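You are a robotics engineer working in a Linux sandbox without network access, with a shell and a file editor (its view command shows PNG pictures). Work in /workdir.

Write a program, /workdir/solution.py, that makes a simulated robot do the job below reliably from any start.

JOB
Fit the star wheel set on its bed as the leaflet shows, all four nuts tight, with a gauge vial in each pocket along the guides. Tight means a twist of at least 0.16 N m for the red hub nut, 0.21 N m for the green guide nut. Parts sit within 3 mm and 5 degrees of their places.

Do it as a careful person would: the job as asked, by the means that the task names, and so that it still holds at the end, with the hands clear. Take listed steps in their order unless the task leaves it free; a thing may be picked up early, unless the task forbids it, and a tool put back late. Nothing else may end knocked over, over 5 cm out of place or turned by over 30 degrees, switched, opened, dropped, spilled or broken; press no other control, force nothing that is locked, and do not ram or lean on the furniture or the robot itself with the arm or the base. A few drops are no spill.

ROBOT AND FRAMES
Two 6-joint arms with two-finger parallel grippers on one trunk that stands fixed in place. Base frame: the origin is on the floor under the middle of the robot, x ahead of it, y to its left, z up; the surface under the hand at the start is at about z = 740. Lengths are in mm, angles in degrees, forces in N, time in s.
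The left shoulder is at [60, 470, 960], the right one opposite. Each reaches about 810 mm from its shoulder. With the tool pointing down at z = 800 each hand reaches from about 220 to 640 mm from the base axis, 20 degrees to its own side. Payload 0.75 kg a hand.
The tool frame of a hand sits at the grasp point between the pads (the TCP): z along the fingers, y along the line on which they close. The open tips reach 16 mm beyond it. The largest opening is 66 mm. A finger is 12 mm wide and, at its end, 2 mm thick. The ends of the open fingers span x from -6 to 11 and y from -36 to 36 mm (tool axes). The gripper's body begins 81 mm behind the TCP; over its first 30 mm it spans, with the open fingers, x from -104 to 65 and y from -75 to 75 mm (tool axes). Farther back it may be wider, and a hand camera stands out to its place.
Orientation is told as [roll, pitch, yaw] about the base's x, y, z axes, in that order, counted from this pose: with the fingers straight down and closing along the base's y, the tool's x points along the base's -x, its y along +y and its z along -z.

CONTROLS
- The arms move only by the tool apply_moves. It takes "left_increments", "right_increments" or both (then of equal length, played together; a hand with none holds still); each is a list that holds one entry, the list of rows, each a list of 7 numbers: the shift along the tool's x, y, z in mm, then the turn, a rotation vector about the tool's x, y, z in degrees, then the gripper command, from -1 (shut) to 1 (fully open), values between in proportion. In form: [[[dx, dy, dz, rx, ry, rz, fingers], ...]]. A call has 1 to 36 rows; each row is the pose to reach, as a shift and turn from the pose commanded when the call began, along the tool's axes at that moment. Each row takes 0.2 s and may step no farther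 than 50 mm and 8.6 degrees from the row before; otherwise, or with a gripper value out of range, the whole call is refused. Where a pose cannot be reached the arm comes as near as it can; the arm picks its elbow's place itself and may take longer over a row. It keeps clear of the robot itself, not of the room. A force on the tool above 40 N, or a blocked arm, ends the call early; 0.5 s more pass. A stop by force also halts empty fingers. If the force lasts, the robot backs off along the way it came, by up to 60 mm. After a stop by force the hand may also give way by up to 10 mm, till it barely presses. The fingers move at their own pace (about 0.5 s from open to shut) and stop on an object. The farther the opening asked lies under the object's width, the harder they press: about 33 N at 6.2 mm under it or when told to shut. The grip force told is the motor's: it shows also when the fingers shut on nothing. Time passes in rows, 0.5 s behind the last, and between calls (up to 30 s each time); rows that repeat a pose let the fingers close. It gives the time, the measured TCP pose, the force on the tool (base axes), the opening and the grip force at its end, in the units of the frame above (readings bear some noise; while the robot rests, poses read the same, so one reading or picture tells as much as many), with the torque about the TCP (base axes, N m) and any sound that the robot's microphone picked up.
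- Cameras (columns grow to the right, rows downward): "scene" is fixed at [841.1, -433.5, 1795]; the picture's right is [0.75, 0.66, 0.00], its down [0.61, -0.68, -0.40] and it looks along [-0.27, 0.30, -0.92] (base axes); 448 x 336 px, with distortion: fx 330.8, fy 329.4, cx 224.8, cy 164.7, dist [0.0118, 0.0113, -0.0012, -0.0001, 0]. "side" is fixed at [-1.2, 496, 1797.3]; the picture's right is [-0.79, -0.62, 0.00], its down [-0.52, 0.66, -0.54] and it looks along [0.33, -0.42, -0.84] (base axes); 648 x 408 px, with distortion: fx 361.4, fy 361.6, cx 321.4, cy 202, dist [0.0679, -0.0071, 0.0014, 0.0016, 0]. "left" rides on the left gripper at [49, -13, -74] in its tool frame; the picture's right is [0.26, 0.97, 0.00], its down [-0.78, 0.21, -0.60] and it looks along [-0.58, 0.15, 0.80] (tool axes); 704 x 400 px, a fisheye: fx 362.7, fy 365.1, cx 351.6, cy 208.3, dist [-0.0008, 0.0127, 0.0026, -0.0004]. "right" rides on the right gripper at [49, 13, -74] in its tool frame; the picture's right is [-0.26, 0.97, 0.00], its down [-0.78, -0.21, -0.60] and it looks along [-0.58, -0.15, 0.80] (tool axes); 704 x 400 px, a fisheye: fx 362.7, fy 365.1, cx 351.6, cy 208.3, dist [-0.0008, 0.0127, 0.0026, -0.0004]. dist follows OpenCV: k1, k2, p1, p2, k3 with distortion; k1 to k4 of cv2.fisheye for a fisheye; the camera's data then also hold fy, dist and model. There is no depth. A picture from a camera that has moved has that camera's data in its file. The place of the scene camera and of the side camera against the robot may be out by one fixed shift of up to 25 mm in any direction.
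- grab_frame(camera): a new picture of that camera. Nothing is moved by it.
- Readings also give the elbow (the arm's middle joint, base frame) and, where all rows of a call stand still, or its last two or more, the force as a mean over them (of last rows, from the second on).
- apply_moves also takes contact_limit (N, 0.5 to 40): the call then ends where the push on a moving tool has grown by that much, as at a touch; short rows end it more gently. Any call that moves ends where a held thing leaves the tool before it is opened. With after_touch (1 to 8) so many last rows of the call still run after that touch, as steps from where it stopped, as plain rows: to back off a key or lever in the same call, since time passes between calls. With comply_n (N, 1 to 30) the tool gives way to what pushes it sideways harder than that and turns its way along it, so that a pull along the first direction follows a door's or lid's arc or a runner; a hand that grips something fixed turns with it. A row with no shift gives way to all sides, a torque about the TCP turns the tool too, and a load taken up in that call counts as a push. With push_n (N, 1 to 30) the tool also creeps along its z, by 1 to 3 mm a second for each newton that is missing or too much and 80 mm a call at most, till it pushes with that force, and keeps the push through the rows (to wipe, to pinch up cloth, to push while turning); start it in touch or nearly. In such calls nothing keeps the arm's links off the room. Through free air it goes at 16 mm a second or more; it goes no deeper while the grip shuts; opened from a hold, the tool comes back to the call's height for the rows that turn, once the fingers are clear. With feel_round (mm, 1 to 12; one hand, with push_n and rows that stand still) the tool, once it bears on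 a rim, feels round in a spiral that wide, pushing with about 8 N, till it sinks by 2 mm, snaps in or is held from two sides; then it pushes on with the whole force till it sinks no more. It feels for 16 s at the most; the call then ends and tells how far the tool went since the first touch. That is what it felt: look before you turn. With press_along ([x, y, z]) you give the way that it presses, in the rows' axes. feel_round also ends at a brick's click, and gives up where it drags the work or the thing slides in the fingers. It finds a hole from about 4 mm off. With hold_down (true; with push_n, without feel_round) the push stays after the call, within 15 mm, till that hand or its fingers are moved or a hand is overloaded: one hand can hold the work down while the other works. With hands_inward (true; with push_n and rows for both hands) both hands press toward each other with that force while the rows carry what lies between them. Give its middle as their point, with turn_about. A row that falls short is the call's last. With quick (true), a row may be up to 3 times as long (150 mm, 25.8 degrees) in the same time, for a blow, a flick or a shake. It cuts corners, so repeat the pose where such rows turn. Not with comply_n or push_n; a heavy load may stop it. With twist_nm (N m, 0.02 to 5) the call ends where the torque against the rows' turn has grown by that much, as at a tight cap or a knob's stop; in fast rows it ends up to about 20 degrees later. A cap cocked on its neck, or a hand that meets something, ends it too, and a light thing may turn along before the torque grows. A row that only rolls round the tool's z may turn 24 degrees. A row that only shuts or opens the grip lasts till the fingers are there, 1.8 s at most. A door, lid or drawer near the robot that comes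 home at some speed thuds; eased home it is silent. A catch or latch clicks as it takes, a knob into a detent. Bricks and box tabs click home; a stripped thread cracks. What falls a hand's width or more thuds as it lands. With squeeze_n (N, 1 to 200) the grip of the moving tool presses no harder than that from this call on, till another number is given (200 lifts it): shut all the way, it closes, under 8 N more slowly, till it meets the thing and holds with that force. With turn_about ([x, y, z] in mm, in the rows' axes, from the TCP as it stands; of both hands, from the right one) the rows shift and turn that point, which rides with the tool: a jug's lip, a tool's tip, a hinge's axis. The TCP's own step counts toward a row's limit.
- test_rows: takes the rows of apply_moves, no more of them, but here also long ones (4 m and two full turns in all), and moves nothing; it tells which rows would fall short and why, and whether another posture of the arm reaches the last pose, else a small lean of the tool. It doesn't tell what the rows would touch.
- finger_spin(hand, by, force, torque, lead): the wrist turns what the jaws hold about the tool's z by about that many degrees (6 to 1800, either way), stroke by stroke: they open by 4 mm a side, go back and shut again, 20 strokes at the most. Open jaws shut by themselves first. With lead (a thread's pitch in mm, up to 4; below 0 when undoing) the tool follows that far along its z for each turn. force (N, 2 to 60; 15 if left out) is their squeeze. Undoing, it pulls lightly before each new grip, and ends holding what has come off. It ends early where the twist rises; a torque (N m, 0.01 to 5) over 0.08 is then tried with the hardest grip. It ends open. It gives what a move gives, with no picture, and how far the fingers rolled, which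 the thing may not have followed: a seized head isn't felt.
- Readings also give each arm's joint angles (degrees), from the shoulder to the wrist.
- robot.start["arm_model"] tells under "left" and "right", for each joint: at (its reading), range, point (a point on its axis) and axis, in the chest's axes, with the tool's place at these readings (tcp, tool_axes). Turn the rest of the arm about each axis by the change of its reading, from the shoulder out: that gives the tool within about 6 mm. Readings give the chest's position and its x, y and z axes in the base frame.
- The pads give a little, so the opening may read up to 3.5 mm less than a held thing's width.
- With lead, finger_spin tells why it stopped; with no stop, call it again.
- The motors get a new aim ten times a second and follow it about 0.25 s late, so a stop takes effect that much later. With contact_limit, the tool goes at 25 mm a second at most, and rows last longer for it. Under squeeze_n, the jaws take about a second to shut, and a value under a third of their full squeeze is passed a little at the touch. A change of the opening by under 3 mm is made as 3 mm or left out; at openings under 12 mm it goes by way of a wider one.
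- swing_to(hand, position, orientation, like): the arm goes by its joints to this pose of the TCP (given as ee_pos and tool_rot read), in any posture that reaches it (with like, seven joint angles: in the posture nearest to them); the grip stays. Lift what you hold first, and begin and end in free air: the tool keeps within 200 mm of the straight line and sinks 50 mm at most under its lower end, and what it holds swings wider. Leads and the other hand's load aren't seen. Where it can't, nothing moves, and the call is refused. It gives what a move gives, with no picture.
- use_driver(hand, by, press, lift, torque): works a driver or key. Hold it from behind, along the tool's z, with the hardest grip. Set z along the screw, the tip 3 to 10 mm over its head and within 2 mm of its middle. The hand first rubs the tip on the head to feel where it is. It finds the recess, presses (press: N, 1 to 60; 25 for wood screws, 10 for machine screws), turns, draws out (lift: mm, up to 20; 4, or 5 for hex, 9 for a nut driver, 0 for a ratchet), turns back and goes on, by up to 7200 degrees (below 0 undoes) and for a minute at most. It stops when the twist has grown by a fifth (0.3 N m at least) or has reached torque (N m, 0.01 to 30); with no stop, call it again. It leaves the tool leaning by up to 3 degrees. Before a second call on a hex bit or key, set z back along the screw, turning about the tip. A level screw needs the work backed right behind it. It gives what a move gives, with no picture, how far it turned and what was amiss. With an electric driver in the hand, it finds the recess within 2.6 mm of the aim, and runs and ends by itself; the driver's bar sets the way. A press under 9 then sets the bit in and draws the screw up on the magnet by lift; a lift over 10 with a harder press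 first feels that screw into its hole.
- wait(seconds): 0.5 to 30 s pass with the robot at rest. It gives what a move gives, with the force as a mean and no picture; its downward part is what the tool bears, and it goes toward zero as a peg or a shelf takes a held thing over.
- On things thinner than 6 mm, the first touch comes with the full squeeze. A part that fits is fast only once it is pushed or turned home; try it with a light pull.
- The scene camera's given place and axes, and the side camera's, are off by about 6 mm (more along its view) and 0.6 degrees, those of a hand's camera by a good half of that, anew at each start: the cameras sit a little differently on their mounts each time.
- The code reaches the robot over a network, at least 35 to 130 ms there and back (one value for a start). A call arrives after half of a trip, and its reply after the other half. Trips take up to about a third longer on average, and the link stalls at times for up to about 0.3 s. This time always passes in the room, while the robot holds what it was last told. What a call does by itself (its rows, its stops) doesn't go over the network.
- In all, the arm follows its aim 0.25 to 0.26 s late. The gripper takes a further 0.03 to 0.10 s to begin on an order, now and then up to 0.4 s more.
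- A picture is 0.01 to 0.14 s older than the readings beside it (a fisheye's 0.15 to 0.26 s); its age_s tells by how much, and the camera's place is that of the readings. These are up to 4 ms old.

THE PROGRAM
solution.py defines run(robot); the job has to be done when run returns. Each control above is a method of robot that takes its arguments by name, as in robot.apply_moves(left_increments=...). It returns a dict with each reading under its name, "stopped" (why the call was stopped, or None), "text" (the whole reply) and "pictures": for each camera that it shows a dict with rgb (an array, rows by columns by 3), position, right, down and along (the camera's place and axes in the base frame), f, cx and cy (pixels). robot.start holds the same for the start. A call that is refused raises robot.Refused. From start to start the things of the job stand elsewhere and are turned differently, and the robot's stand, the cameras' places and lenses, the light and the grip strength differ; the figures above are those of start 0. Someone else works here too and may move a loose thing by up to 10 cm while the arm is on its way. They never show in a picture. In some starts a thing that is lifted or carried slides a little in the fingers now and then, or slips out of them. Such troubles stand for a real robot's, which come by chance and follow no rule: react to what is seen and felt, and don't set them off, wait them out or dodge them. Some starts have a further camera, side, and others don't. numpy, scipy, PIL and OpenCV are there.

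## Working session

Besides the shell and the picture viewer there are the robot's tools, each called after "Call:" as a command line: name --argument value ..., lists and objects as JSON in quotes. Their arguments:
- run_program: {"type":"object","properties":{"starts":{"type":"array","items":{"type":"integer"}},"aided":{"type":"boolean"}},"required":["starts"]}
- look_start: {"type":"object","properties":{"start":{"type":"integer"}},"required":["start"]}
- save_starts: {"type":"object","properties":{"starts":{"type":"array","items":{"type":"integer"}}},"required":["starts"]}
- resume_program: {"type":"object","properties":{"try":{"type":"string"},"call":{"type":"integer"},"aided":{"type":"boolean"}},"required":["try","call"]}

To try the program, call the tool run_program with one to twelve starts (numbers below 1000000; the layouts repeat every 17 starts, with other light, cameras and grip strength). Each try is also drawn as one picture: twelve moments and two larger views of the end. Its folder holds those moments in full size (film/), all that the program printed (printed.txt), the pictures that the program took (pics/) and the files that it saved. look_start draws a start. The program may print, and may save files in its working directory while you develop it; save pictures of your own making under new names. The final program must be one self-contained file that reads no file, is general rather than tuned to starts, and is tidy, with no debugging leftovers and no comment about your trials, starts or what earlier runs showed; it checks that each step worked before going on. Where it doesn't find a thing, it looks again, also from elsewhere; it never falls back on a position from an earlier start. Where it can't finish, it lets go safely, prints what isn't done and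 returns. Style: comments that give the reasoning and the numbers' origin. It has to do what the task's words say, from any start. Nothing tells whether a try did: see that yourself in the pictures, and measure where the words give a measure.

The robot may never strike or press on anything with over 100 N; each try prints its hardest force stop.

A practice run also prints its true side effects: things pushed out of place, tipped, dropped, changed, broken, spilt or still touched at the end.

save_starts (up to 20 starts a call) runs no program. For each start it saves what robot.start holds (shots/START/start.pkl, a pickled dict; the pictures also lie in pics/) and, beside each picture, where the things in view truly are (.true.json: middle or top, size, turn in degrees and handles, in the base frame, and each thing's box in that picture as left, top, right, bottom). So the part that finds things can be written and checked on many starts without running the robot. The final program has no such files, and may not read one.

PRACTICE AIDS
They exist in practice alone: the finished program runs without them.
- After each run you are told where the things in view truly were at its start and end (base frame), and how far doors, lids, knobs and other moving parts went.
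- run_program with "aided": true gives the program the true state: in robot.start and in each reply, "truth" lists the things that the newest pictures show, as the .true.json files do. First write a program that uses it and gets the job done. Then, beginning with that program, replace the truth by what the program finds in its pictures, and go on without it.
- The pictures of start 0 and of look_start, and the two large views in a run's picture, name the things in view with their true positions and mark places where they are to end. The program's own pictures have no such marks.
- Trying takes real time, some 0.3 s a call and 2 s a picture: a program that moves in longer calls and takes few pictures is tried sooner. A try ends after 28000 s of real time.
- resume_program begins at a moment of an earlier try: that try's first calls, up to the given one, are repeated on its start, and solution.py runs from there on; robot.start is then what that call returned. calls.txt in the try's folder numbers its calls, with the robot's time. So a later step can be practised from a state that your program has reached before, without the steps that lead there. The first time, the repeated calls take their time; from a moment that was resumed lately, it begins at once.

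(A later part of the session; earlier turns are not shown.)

Call:
run_program --starts '[236,237,238,239,240,241,242,243,244,245]' --aided false

```text
start 236: the program ran to its end; ended at 2427 s after 1432 calls; force stops 0; side effects: none; picture: runs/062_start236/film.png
truly, at the start (base frame, mm): shaft collar middle [323.0, -42.0, 746.0], turned -135.0 degrees; star wheel middle [642.0, -176.0, 751.0], turned -58.0 degrees; curved guide middle [558.0, 291.0, 745.0], turned 92.0 degrees; star wheel middle [722.0, -395.0, 751.0], turned -92.0 degrees; curved guide middle [733.0, 325.0, 745.0], turned -89.0 degrees; post spacer middle [506.0, -277.0, 746.0], turned -152.0 degrees; post spacer middle [371.0, -226.0, 746.0], turned 115.0 degrees; post spacer middle [508.0, -234.0, 746.0], turned 54.0 degrees; gauge vial middle [427.0, 369.0, 771.0], turned 65.0 degrees; gauge vial middle [490.0, -113.0, 771.0], turned -103.0 degrees; gauge vial middle [486.0, -5.0, 771.0], turned 136.0 degrees; gauge vial middle [503.0, -184.0, 771.0], turned 31.0 degrees; red hub nut middle [358.0, -340.0, 753.0], turned 114.0 degrees; green guide nut middle [322.0, 88.0, 753.0], turned 141.0 degrees; green guide nut middle [407.0, 151.0, 753.0], turned 147.0 degrees; green guide nut middle [500.0, 431.0, 753.0], turned 67.0 degrees
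truly, at the end (base frame, mm): star wheel middle [614.0, 30.0, 797.0], turned -1.0 degrees; curved guide middle [656.0, 31.0, 791.0], turned -90.0 degrees; star wheel middle [614.0, 30.0, 775.0], turned -91.0 degrees; curved guide middle [657.0, 30.0, 769.0], turned -90.0 degrees; post spacer middle [702.0, 30.0, 780.0], turned -84.0 degrees; post spacer middle [615.0, 117.0, 780.0], turned 168.0 degrees; post spacer middle [614.0, -58.0, 780.0], turned 36.0 degrees; gauge vial middle [636.0, 83.0, 783.0], turned -21.0 degrees; gauge vial middle [668.0, 52.0, 783.0], turned -105.0 degrees; gauge vial middle [668.0, 7.0, 783.0], turned -146.0 degrees; gauge vial middle [634.0, -23.0, 783.0], turned 121.0 degrees; red hub nut middle [614.0, 30.0, 821.0], turned 42.0 degrees; green guide nut middle [614.0, -58.0, 809.0], turned 64.0 degrees; green guide nut middle [702.0, 30.0, 809.0], turned 116.0 degrees; green guide nut middle [614.0, 117.0, 809.0], turned -3.0 degrees

start 237: the program ran to its end; ended at 2376 s after 1443 calls; force stops 1, the hardest at 55 N; side effects: none; picture: runs/062_start237/film.png
truly, at the start (base frame, mm): shaft collar middle [339.0, -182.0, 746.0], turned -82.0 degrees; star wheel middle [676.0, -228.0, 751.0], turned -93.0 degrees; curved guide middle [574.0, 282.0, 745.0], turned -90.0 degrees; star wheel middle [637.0, -354.0, 751.0], turned -127.0 degrees; curved guide middle [717.0, 300.0, 745.0], turned -97.0 degrees; post spacer middle [492.0, -345.0, 746.0], turned -68.0 degrees; post spacer middle [508.0, -222.0, 746.0], turned -54.0 degrees; post spacer middle [436.0, -402.0, 746.0], turned -18.0 degrees; gauge vial middle [470.0, -90.0, 771.0], turned -156.0 degrees; gauge vial middle [474.0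, 52.0, 771.0], turned 46.0 degrees; gauge vial middle [483.0, 170.0, 771.0], turned 167.0 degrees; gauge vial middle [395.0, 52.0, 771.0], turned 83.0 degrees; red hub nut middle [488.0, -155.0, 753.0], turned -64.0 degrees; green guide nut middle [486.0, 254.0, 753.0], turned -92.0 degrees; green guide nut middle [424.0, 353.0, 753.0], turned 56.0 degrees; green guide nut middle [372.0, 133.0, 753.0], turned 67.0 degrees
truly, at the end (base frame, mm): shaft collar middle [614.0, 30.0, 758.0], turned -49.0 degrees; star wheel middle [614.0, 30.0, 797.0], turned -90.0 degrees; curved guide middle [656.0, 31.0, 791.0], turned -90.0 degrees; star wheel middle [614.0, 30.0, 775.0], turned -90.0 degrees; curved guide middle [656.0, 30.0, 769.0], turned -90.0 degrees; post spacer middle [615.0, 118.0, 780.0], turned -6.0 degrees; post spacer middle [614.0, -57.0, 780.0], turned 27.0 degrees; post spacer middle [701.0, 30.0, 780.0], turned 68.0 degrees; gauge vial middle [667.0, 51.0, 783.0], turned -133.0 degrees; gauge vial middle [637.0, 83.0, 783.0], turned 58.0 degrees; gauge vial middle [667.0, 8.0, 783.0], turned 178.0 degrees; gauge vial middle [636.0, -23.0, 783.0], turned 80.0 degrees; red hub nut middle [614.0, 30.0, 821.0], turned -81.0 degrees; green guide nut middle [701.0, 30.0, 809.0], turned -138.0 degrees; green guide nut middle [614.0, -57.0, 809.0], turned 172.0 degrees; green guide nut middle [614.0, 118.0, 809.0], turned 45.0 degrees
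the spacer is not where it was
the left arm was stopped: stopped in row 11 (left hand): the force on the tool passed its limit at 55 N (the readings are from after the stop); the commanded pose is now the measured one

start 238: the program ran to its end; ended at 2590 s after 1489 calls; force stops 4, the hardest at 54 N; side effects: none; picture: runs/062_start238/film.png
truly, at the start (base frame, mm): shaft collar middle [287.0, -154.0, 746.0], turned 94.0 degrees; star wheel middle [683.0, -195.0, 751.0], turned -70.0 degrees; curved guide middle [414.0, 450.0, 745.0], turned -73.0 degrees; star wheel middle [649.0, -406.0, 751.0], turned 135.0 degrees; curved guide middle [684.0, 322.0, 745.0], turned -122.0 degrees; post spacer middle [333.0, -308.0, 746.0], turned -112.0 degrees; post spacer middle [429.0, -203.0, 746.0], turned -170.0 degrees; post spacer middle [556.0, -228.0, 746.0], turned -33.0 degrees; gauge vial middle [427.0, 144.0, 771.0], turned 156.0 degrees; gauge vial middle [460.0, 27.0, 771.0], turned 142.0 degrees; gauge vial middle [404.0, -92.0, 771.0], turned -32.0 degrees; gauge vial middle [460.0, -133.0, 771.0], turned 108.0 degrees; red hub nut middle [516.0, -287.0, 753.0], turned -178.0 degrees; green guide nut middle [465.0, 196.0, 753.0], turned -85.0 degrees; green guide nut middle [503.0, 301.0, 753.0], turned 154.0 degrees; green guide nut middle [407.0, 260.0, 753.0], turned 110.0 degrees
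truly, at the end (base frame, mm): shaft collar middle [613.0, 30.0, 758.0], turned 147.0 degrees; star wheel middle [614.0, 30.0, 775.0], turned -90.0 degrees; curved guide middle [656.0, 29.0, 791.0], turned -90.0 degrees; star wheel middle [614.0, 30.0, 797.0], turned -180.0 degrees; curved guide middle [656.0, 29.0, 769.0], turned -90.0 degrees; post spacer middle [614.0, -58.0, 780.0], turned -3.0 degrees; post spacer middle [614.0, 118.0, 780.0], turned -122.0 degrees; post spacer middle [702.0, 29.0, 780.0], turned 40.0 degrees; gauge vial middle [668.0, 6.0, 783.0], turned -180.0 degrees; gauge vial middle [636.0, -24.0, 783.0], turned 148.0 degrees; gauge vial middle [637.0, 82.0, 783.0], turned -8.0 degrees; gauge vial middle [667.0, 51.0, 783.0], turned 127.0 degrees; red hub nut middle [614.0, 30.0, 821.0], turned -150.0 degrees; green guide nut middle [614.0, 117.0, 809.0], turned -127.0 degrees; green guide nut middle [702.0, 30.0, 809.0], turned 121.0 degrees; green guide nut middle [614.0, -58.0, 809.0], turned 41.0 degrees
the left arm was stopped: stopped in row 14 (left hand): the force on the tool passed its limit at 54 N (the readings are from after the stop); the commanded pose is now the measured one
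the left arm was stopped: stopped in row 7 (left hand): the force on the tool passed its limit at 47 N (the readings are from after the stop); the commanded pose is now the measured one
the left arm was stopped: stopped in row 9 (left hand): the force on the tool passed its limit at 45 N (the readings are from after the stop); the commanded pose is now the measured one
the left arm was stopped: stopped in row 7 (left hand): the force on the tool passed its limit at 40 N (the readings are from after the stop); the commanded pose is now the measured one
the green nut is not where it was

start 239: the program ran to its end; ended at 2539 s after 1541 calls; force stops 2, the hardest at 50 N; side effects: none; picture: runs/062_start239/film.png
truly, at the start (base frame, mm): shaft collar middle [330.0, -290.0, 746.0], turned 137.0 degrees; star wheel middle [684.0, -182.0, 751.0], turned -77.0 degrees; curved guide middle [564.0, 340.0, 745.0], turned -103.0 degrees; star wheel middle [659.0, -345.0, 751.0], turned 87.0 degrees; curved guide middle [720.0, 317.0, 745.0], turned -89.0 degrees; post spacer middle [465.0, -166.0, 746.0], turned -22.0 degrees; post spacer middle [396.0, -176.0, 746.0], turned -40.0 degrees; post spacer middle [531.0, -227.0, 746.0], turned -9.0 degrees; gauge vial middle [443.0, 139.0, 771.0], turned -119.0 degrees; gauge vial middle [528.0, -160.0, 771.0], turned -26.0 degrees; gauge vial middle [459.0, -94.0, 771.0], turned 80.0 degrees; gauge vial middle [404.0, -380.0, 771.0], turned -99.0 degrees; red hub nut middle [466.0, 20.0, 753.0], turned 56.0 degrees; green guide nut middle [325.0, 211.0, 753.0], turned -92.0 degrees; green guide nut middle [356.0, -52.0, 753.0], turned -117.0 degrees; green guide nut middle [371.0, 361.0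, 753.0], turned 166.0 degrees
truly, at the end (base frame, mm): star wheel middle [614.0, 30.0, 775.0], turned -88.0 degrees; curved guide middle [656.0, 31.0, 791.0], turned -90.0 degrees; star wheel middle [614.0, 30.0, 797.0], turned -179.0 degrees; curved guide middle [657.0, 29.0, 769.0], turned -90.0 degrees; post spacer middle [614.0, -57.0, 780.0], turned -52.0 degrees; post spacer middle [701.0, 30.0, 780.0], turned -34.0 degrees; post spacer middle [614.0, 118.0, 780.0], turned 52.0 degrees; gauge vial middle [669.0, 9.0, 783.0], turned -88.0 degrees; gauge vial middle [635.0, 84.0, 783.0], turned 12.0 degrees; gauge vial middle [667.0, 54.0, 783.0], turned 79.0 degrees; gauge vial middle [637.0, -23.0, 783.0], turned 85.0 degrees; red hub nut middle [614.0, 30.0, 821.0], turned 83.0 degrees; green guide nut middle [614.0, 118.0, 809.0], turned 174.0 degrees; green guide nut middle [701.0, 30.0, 809.0], turned -123.0 degrees; green guide nut middle [614.0, -57.0, 809.0], turned -19.0 degrees
the left arm was stopped: stopped in row 10 (left hand): the force on the tool passed its limit at 50 N (the readings are from after the stop); the commanded pose is now the measured one
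the left arm was stopped: stopped in row 10 (left hand): the force on the tool passed its limit at 47 N (the readings are from after the stop); the commanded pose is now the measured one
the right arm was stopped: stopped in row 10 (right hand): the held thing left the tool; the commanded pose is now the measured one

start 240: the program ran to its end; ended at 2565 s after 1531 calls; force stops 4, the hardest at 40 N; side effects: none; picture: runs/062_start240/film.png
truly, at the start (base frame, mm): shaft collar middle [372.0, -394.0, 746.0], turned 147.0 degrees; star wheel middle [701.0, -208.0, 751.0], turned -75.0 degrees; curved guide middle [572.0, 274.0, 745.0], turned -92.0 degrees; star wheel middle [672.0, -354.0, 751.0], turned -141.0 degrees; curved guide middle [725.0, 305.0, 745.0], turned -89.0 degrees; post spacer middle [560.0, -148.0, 746.0], turned -178.0 degrees; post spacer middle [474.0, -159.0, 746.0], turned 88.0 degrees; post spacer middle [514.0, -270.0, 746.0], turned 13.0 degrees; gauge vial middle [520.0, -207.0, 771.0], turned -124.0 degrees; gauge vial middle [353.0, 273.0, 771.0], turned 54.0 degrees; gauge vial middle [387.0, -216.0, 771.0], turned -93.0 degrees; gauge vial middle [516.0, -435.0, 771.0], turned 109.0 degrees; red hub nut middle [382.0, 87.0, 753.0], turned -94.0 degrees; green guide nut middle [405.0, 445.0, 753.0], turned -54.0 degrees; green guide nut middle [468.0, 64.0, 753.0], turned -7.0 degrees; green guide nut middle [349.0, 193.0, 753.0], turned -72.0 degrees
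truly, at the end (base frame, mm): shaft collar middle [614.0, 30.0, 758.0], turned -134.0 degrees; star wheel middle [614.0, 30.0, 797.0], turned -90.0 degrees; curved guide middle [657.0, 29.0, 791.0], turned -90.0 degrees; star wheel middle [614.0, 30.0, 775.0], turned -90.0 degrees; curved guide middle [656.0, 29.0, 769.0], turned -90.0 degrees; post spacer middle [614.0, -57.0, 780.0], turned 171.0 degrees; post spacer middle [701.0, 30.0, 780.0], turned 111.0 degrees; post spacer middle [614.0, 117.0, 780.0], turned 76.0 degrees; gauge vial middle [636.0, -23.0, 783.0], turned -106.0 degrees; gauge vial middle [668.0, 51.0, 783.0], turned 144.0 degrees; gauge vial middle [668.0, 7.0, 783.0], turned -46.0 degrees; gauge vial middle [638.0, 83.0, 783.0], turned 180.0 degrees; red hub nut middle [614.0, 30.0, 821.0], turned -39.0 degrees; green guide nut middle [614.0, -58.0, 809.0], turned 161.0 degrees; green guide nut middle [702.0, 30.0, 809.0], turned 1.0 degrees; green guide nut middle [614.0, 117.0, 809.0], turned -72.0 degrees
the left arm has fallen short
the left arm was stopped: stopped in row 9 (left hand): the force on the tool passed its limit at 40 N (the readings are from after the stop); the commanded pose is now the measured one
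the left arm was stopped: stopped in row 9 (left hand): the force on the tool passed its limit at 40 N (the readings are from after the stop); the commanded pose is now the measured one
the left arm was stopped: stopped in row 10 (left hand): the force on the tool passed its limit at 40 N (the readings are from after the stop); the commanded pose is now the measured one
the left arm was stopped: stopped in row 10 (left hand): the force on the tool passed its limit at 40 N (the readings are from after the stop); the commanded pose is now the measured one
the vial is not in the fingers

start 241: the program ran to its end; ended at 2329 s after 1298 calls; force stops 0; side effects: none; picture: runs/062_start241/film.png
truly, at the start (base frame, mm): shaft collar middle [350.0, -188.0, 746.0], turned -24.0 degrees; star wheel middle [615.0, -187.0, 751.0], turned -76.0 degrees; curved guide middle [490.0, 297.0, 745.0], turned -86.0 degrees; star wheel middle [674.0, -350.0, 751.0], turned 1.0 degrees; curved guide middle [667.0, 314.0, 745.0], turned -92.0 degrees; post spacer middle [292.0, -312.0, 746.0], turned -12.0 degrees; post spacer middle [429.0, -412.0, 746.0], turned -59.0 degrees; post spacer middle [322.0, -269.0, 746.0], turned 36.0 degrees; gauge vial middle [365.0, 157.0, 771.0], turned 9.0 degrees; gauge vial middle [410.0, 104.0, 771.0], turned 149.0 degrees; gauge vial middle [394.0, -10.0, 771.0], turned -22.0 degrees; gauge vial middle [445.0, -95.0, 771.0], turned -76.0 degrees; red hub nut middle [389.0, -110.0, 753.0], turned 179.0 degrees; green guide nut middle [349.0, 236.0, 753.0], turned -129.0 degrees; green guide nut middle [302.0, 83.0, 753.0], turned -86.0 degrees; green guide nut middle [411.0, 448.0, 753.0], turned -67.0 degrees
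truly, at the end (base frame, mm): shaft collar middle [565.0, 30.0, 758.0], turned -3.0 degrees; star wheel middle [564.0, 30.0, 775.0], turned -90.0 degrees; curved guide middle [606.0, 30.0, 791.0], turned -90.0 degrees; star wheel middle [564.0, 30.0, 797.0], turned 0.0 degrees; curved guide middle [606.0, 29.0, 769.0], turned -90.0 degrees; post spacer middle [564.0, -58.0, 780.0], turned -69.0 degrees; post spacer middle [651.0, 30.0, 780.0], turned 13.0 degrees; post spacer middle [564.0, 117.0, 780.0], turned 84.0 degrees; gauge vial middle [617.0, 8.0, 783.0], turned -14.0 degrees; gauge vial middle [587.0, 83.0, 783.0], turned 160.0 degrees; gauge vial middle [585.0, -23.0, 783.0], turned -34.0 degrees; gauge vial middle [617.0, 51.0, 783.0], turned -63.0 degrees; red hub nut middle [564.0, 30.0, 821.0], turned -102.0 degrees; green guide nut middle [652.0, 30.0, 809.0], turned -61.0 degrees; green guide nut middle [564.0, 117.0, 809.0], turned -70.0 degrees; green guide nut middle [564.0, -58.0, 809.0], turned 98.0 degrees
the red nut is not where it was

start 242: the program ran to its end; ended at 2554 s after 1539 calls; force stops 0; side effects: none; picture: runs/062_start242/film.png
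truly, at the start (base frame, mm): shaft collar middle [458.0, 223.0, 746.0], turned 94.0 degrees; star wheel middle [701.0, -238.0, 751.0], turned -97.0 degrees; curved guide middle [519.0, 360.0, 745.0], turned -9.0 degrees; star wheel middle [584.0, -287.0, 751.0], turned -133.0 degrees; curved guide middle [713.0, 311.0, 745.0], turned -93.0 degrees; post spacer middle [447.0, -41.0, 746.0], turned 74.0 degrees; post spacer middle [392.0, -329.0, 746.0], turned 3.0 degrees; post spacer middle [455.0, -324.0, 746.0], turned 127.0 degrees; gauge vial middle [611.0, 198.0, 771.0], turned 125.0 degrees; gauge vial middle [392.0, -190.0, 771.0], turned -29.0 degrees; gauge vial middle [506.0, -145.0, 771.0], turned -77.0 degrees; gauge vial middle [478.0, -90.0, 771.0], turned 117.0 degrees; red hub nut middle [358.0, 28.0, 753.0], turned -173.0 degrees; green guide nut middle [542.0, 227.0, 753.0], turned 21.0 degrees; green guide nut middle [334.0, 94.0, 753.0], turned 26.0 degrees; green guide nut middle [333.0, 293.0, 753.0], turned -80.0 degrees
truly, at the end (base frame, mm): shaft collar middle [613.0, 30.0, 758.0], turned 92.0 degrees; star wheel middle [614.0, 30.0, 797.0], turned -90.0 degrees; curved guide middle [656.0, 30.0, 791.0], turned -90.0 degrees; star wheel middle [614.0, 30.0, 775.0], turned -90.0 degrees; curved guide middle [656.0, 30.0, 769.0], turned -90.0 degrees; post spacer middle [701.0, 30.0, 780.0], turned 150.0 degrees; post spacer middle [615.0, 117.0, 780.0], turned 46.0 degrees; post spacer middle [614.0, -58.0, 780.0], turned 61.0 degrees; gauge vial middle [635.0, 83.0, 783.0], turned 123.0 degrees; gauge vial middle [668.0, 8.0, 783.0], turned -10.0 degrees; gauge vial middle [635.0, -23.0, 783.0], turned -162.0 degrees; gauge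 vial middle [668.0, 53.0, 783.0], turned 140.0 degrees; red hub nut middle [614.0, 30.0, 821.0], turned -99.0 degrees; green guide nut middle [702.0, 30.0, 809.0], turned -2.0 degrees; green guide nut middle [614.0, 117.0, 809.0], turned -8.0 degrees; green guide nut middle [614.0, -58.0, 809.0], turned -82.0 degrees
the right arm was stopped: stopped in row 11 (right hand): the held thing left the tool; the commanded pose is now the measured one

start 243: the program ran to its end; ended at 2268 s after 1324 calls; force stops 0; side effects: none; picture: runs/062_start243/film.png
truly, at the start (base frame, mm): shaft collar middle [321.0, -123.0, 746.0], turned 65.0 degrees; star wheel middle [663.0, -204.0, 751.0], turned -75.0 degrees; curved guide middle [515.0, 285.0, 745.0], turned -96.0 degrees; star wheel middle [510.0, -402.0, 751.0], turned 102.0 degrees; curved guide middle [672.0, 301.0, 745.0], turned -97.0 degrees; post spacer middle [345.0, 160.0, 746.0], turned -115.0 degrees; post spacer middle [395.0, -2.0, 746.0], turned 139.0 degrees; post spacer middle [346.0, -307.0, 746.0], turned 121.0 degrees; gauge vial middle [444.0, -79.0, 771.0], turned -114.0 degrees; gauge vial middle [285.0, 214.0, 771.0], turned -58.0 degrees; gauge vial middle [320.0, 9.0, 771.0], turned 119.0 degrees; gauge vial middle [292.0, -322.0, 771.0], turned -107.0 degrees; red hub nut middle [537.0, -160.0, 753.0], turned 15.0 degrees; green guide nut middle [408.0, 87.0, 753.0], turned 110.0 degrees; green guide nut middle [417.0, 445.0, 753.0], turned -92.0 degrees; green guide nut middle [455.0, 145.0, 753.0], turned 57.0 degrees
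truly, at the end (base frame, mm): shaft collar middle [564.0, 30.0, 758.0], turned 113.0 degrees; star wheel middle [564.0, 30.0, 775.0], turned -91.0 degrees; curved guide middle [606.0, 30.0, 769.0], turned -90.0 degrees; star wheel middle [564.0, 30.0, 797.0], turned -90.0 degrees; curved guide middle [606.0, 30.0, 791.0], turned -90.0 degrees; post spacer middle [565.0, 117.0, 780.0], turned -106.0 degrees; post spacer middle [652.0, 30.0, 780.0], turned -132.0 degrees; post spacer middle [565.0, -57.0, 780.0], turned 65.0 degrees; gauge vial middle [618.0, 52.0, 783.0], turned -106.0 degrees; gauge vial middle [587.0, 83.0, 783.0], turned -30.0 degrees; gauge vial middle [617.0, 8.0, 783.0], turned -118.0 degrees; gauge vial middle [586.0, -24.0, 783.0], turned -14.0 degrees; red hub nut middle [564.0, 30.0, 821.0], turned 43.0 degrees; green guide nut middle [651.0, 30.0, 809.0], turned 100.0 degrees; green guide nut middle [564.0, -58.0, 809.0], turned 93.0 degrees; green guide nut middle [564.0, 117.0, 809.0], turned 43.0 degrees
the green nut is not where it was

start 244: the program ran to its end; ended at 2386 s after 1351 calls; force stops 0; side effects: none; picture: runs/062_start244/film.png
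truly, at the start (base frame, mm): shaft collar middle [370.0, -289.0, 746.0], turned -149.0 degrees; star wheel middle [693.0, -203.0, 751.0], turned -72.0 degrees; curved guide middle [586.0, 295.0, 745.0], turned -90.0 degrees; star wheel middle [637.0, -389.0, 751.0], turned -40.0 degrees; curved guide middle [708.0, 270.0, 745.0], turned -92.0 degrees; post spacer middle [516.0, -120.0, 746.0], turned 58.0 degrees; post spacer middle [351.0, -86.0, 746.0], turned 105.0 degrees; post spacer middle [576.0, -230.0, 746.0], turned 11.0 degrees; gauge vial middle [374.0, 325.0, 771.0], turned -131.0 degrees; gauge vial middle [537.0, -175.0, 771.0], turned -12.0 degrees; gauge vial middle [449.0, -28.0, 771.0], turned 39.0 degrees; gauge vial middle [373.0, 113.0, 771.0], turned -22.0 degrees; red hub nut middle [502.0, -270.0, 753.0], turned 71.0 degrees; green guide nut middle [393.0, 380.0, 753.0], turned 72.0 degrees; green guide nut middle [442.0, 286.0, 753.0], turned 28.0 degrees; green guide nut middle [426.0, 98.0, 753.0], turned 152.0 degrees
truly, at the end (base frame, mm): shaft collar middle [613.0, 30.0, 758.0], turned -179.0 degrees; star wheel middle [614.0, 30.0, 797.0], turned -90.0 degrees; curved guide middle [656.0, 30.0, 791.0], turned -90.0 degrees; star wheel middle [614.0, 30.0, 775.0], turned 0.0 degrees; curved guide middle [657.0, 30.0, 769.0], turned -90.0 degrees; post spacer middle [614.0, 118.0, 780.0], turned 80.0 degrees; post spacer middle [701.0, 30.0, 780.0], turned 151.0 degrees; post spacer middle [614.0, -57.0, 780.0], turned 4.0 degrees; gauge vial middle [637.0, 82.0, 783.0], turned 147.0 degrees; gauge vial middle [636.0, -24.0, 783.0], turned -92.0 degrees; gauge vial middle [666.0, 51.0, 783.0], turned 97.0 degrees; gauge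 vial middle [668.0, 7.0, 783.0], turned -2.0 degrees; red hub nut middle [614.0, 30.0, 821.0], turned 94.0 degrees; green guide nut middle [614.0, -58.0, 809.0], turned -83.0 degrees; green guide nut middle [614.0, 117.0, 809.0], turned -68.0 degrees; green guide nut middle [702.0, 30.0, 809.0], turned 177.0 degrees

start 245: the program ran to its end; ended at 2688 s after 1642 calls; force stops 0; side effects: none; picture: runs/062_start245/film.png
truly, at the start (base frame, mm): shaft collar middle [338.0, 0.0, 746.0], turned 160.0 degrees; star wheel middle [715.0, -194.0, 751.0], turned -81.0 degrees; curved guide middle [526.0, 341.0, 745.0], turned 99.0 degrees; star wheel middle [649.0, -383.0, 751.0], turned -4.0 degrees; curved guide middle [723.0, 290.0, 745.0], turned -97.0 degrees; post spacer middle [498.0, -422.0, 746.0], turned 154.0 degrees; post spacer middle [615.0, -116.0, 746.0], turned 81.0 degrees; post spacer middle [478.0, -348.0, 746.0], turned 173.0 degrees; gauge vial middle [451.0, 43.0, 771.0], turned 79.0 degrees; gauge vial middle [426.0, -15.0, 771.0], turned 176.0 degrees; gauge vial middle [457.0, 118.0, 771.0], turned -49.0 degrees; gauge vial middle [552.0, -265.0, 771.0], turned -168.0 degrees; red hub nut middle [521.0, -172.0, 753.0], turned -59.0 degrees; green guide nut middle [382.0, 103.0, 753.0], turned 92.0 degrees; green guide nut middle [291.0, 157.0, 753.0], turned 118.0 degrees; green guide nut middle [392.0, 247.0, 753.0], turned 95.0 degrees
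truly, at the end (base frame, mm): shaft collar middle [613.0, 30.0, 758.0], turned -102.0 degrees; star wheel middle [614.0, 30.0, 797.0], turned -90.0 degrees; curved guide middle [656.0, 30.0, 791.0], turned -90.0 degrees; star wheel middle [614.0, 30.0, 775.0], turned -1.0 degrees; curved guide middle [656.0, 30.0, 769.0], turned -90.0 degrees; post spacer middle [701.0, 30.0, 780.0], turned -131.0 degrees; post spacer middle [614.0, -58.0, 780.0], turned 82.0 degrees; post spacer middle [614.0, 118.0, 780.0], turned -116.0 degrees; gauge vial middle [637.0, 84.0, 783.0], turned 97.0 degrees; gauge vial middle [668.0, 51.0, 783.0], turned -118.0 degrees; gauge vial middle [636.0, -23.0, 783.0], turned -73.0 degrees; gauge vial middle [668.0, 7.0, 783.0], turned 154.0 degrees; red hub nut middle [614.0, 30.0, 821.0], turned -15.0 degrees; green guide nut middle [702.0, 30.0, 809.0], turned 115.0 degrees; green guide nut middle [614.0, -58.0, 809.0], turned -2.0 degrees; green guide nut middle [614.0, 117.0, 809.0], turned 112.0 degrees
the left arm was stopped: stopped in row 8 (left hand): the held thing left the tool; the commanded pose is now the measured one
the right arm was stopped: stopped in row 1 (right hand): the held thing left the tool; the commanded pose is now the measured one
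the right arm was stopped: stopped in row 34 (right hand): the held thing left the tool; the commanded pose is now the measured one
```

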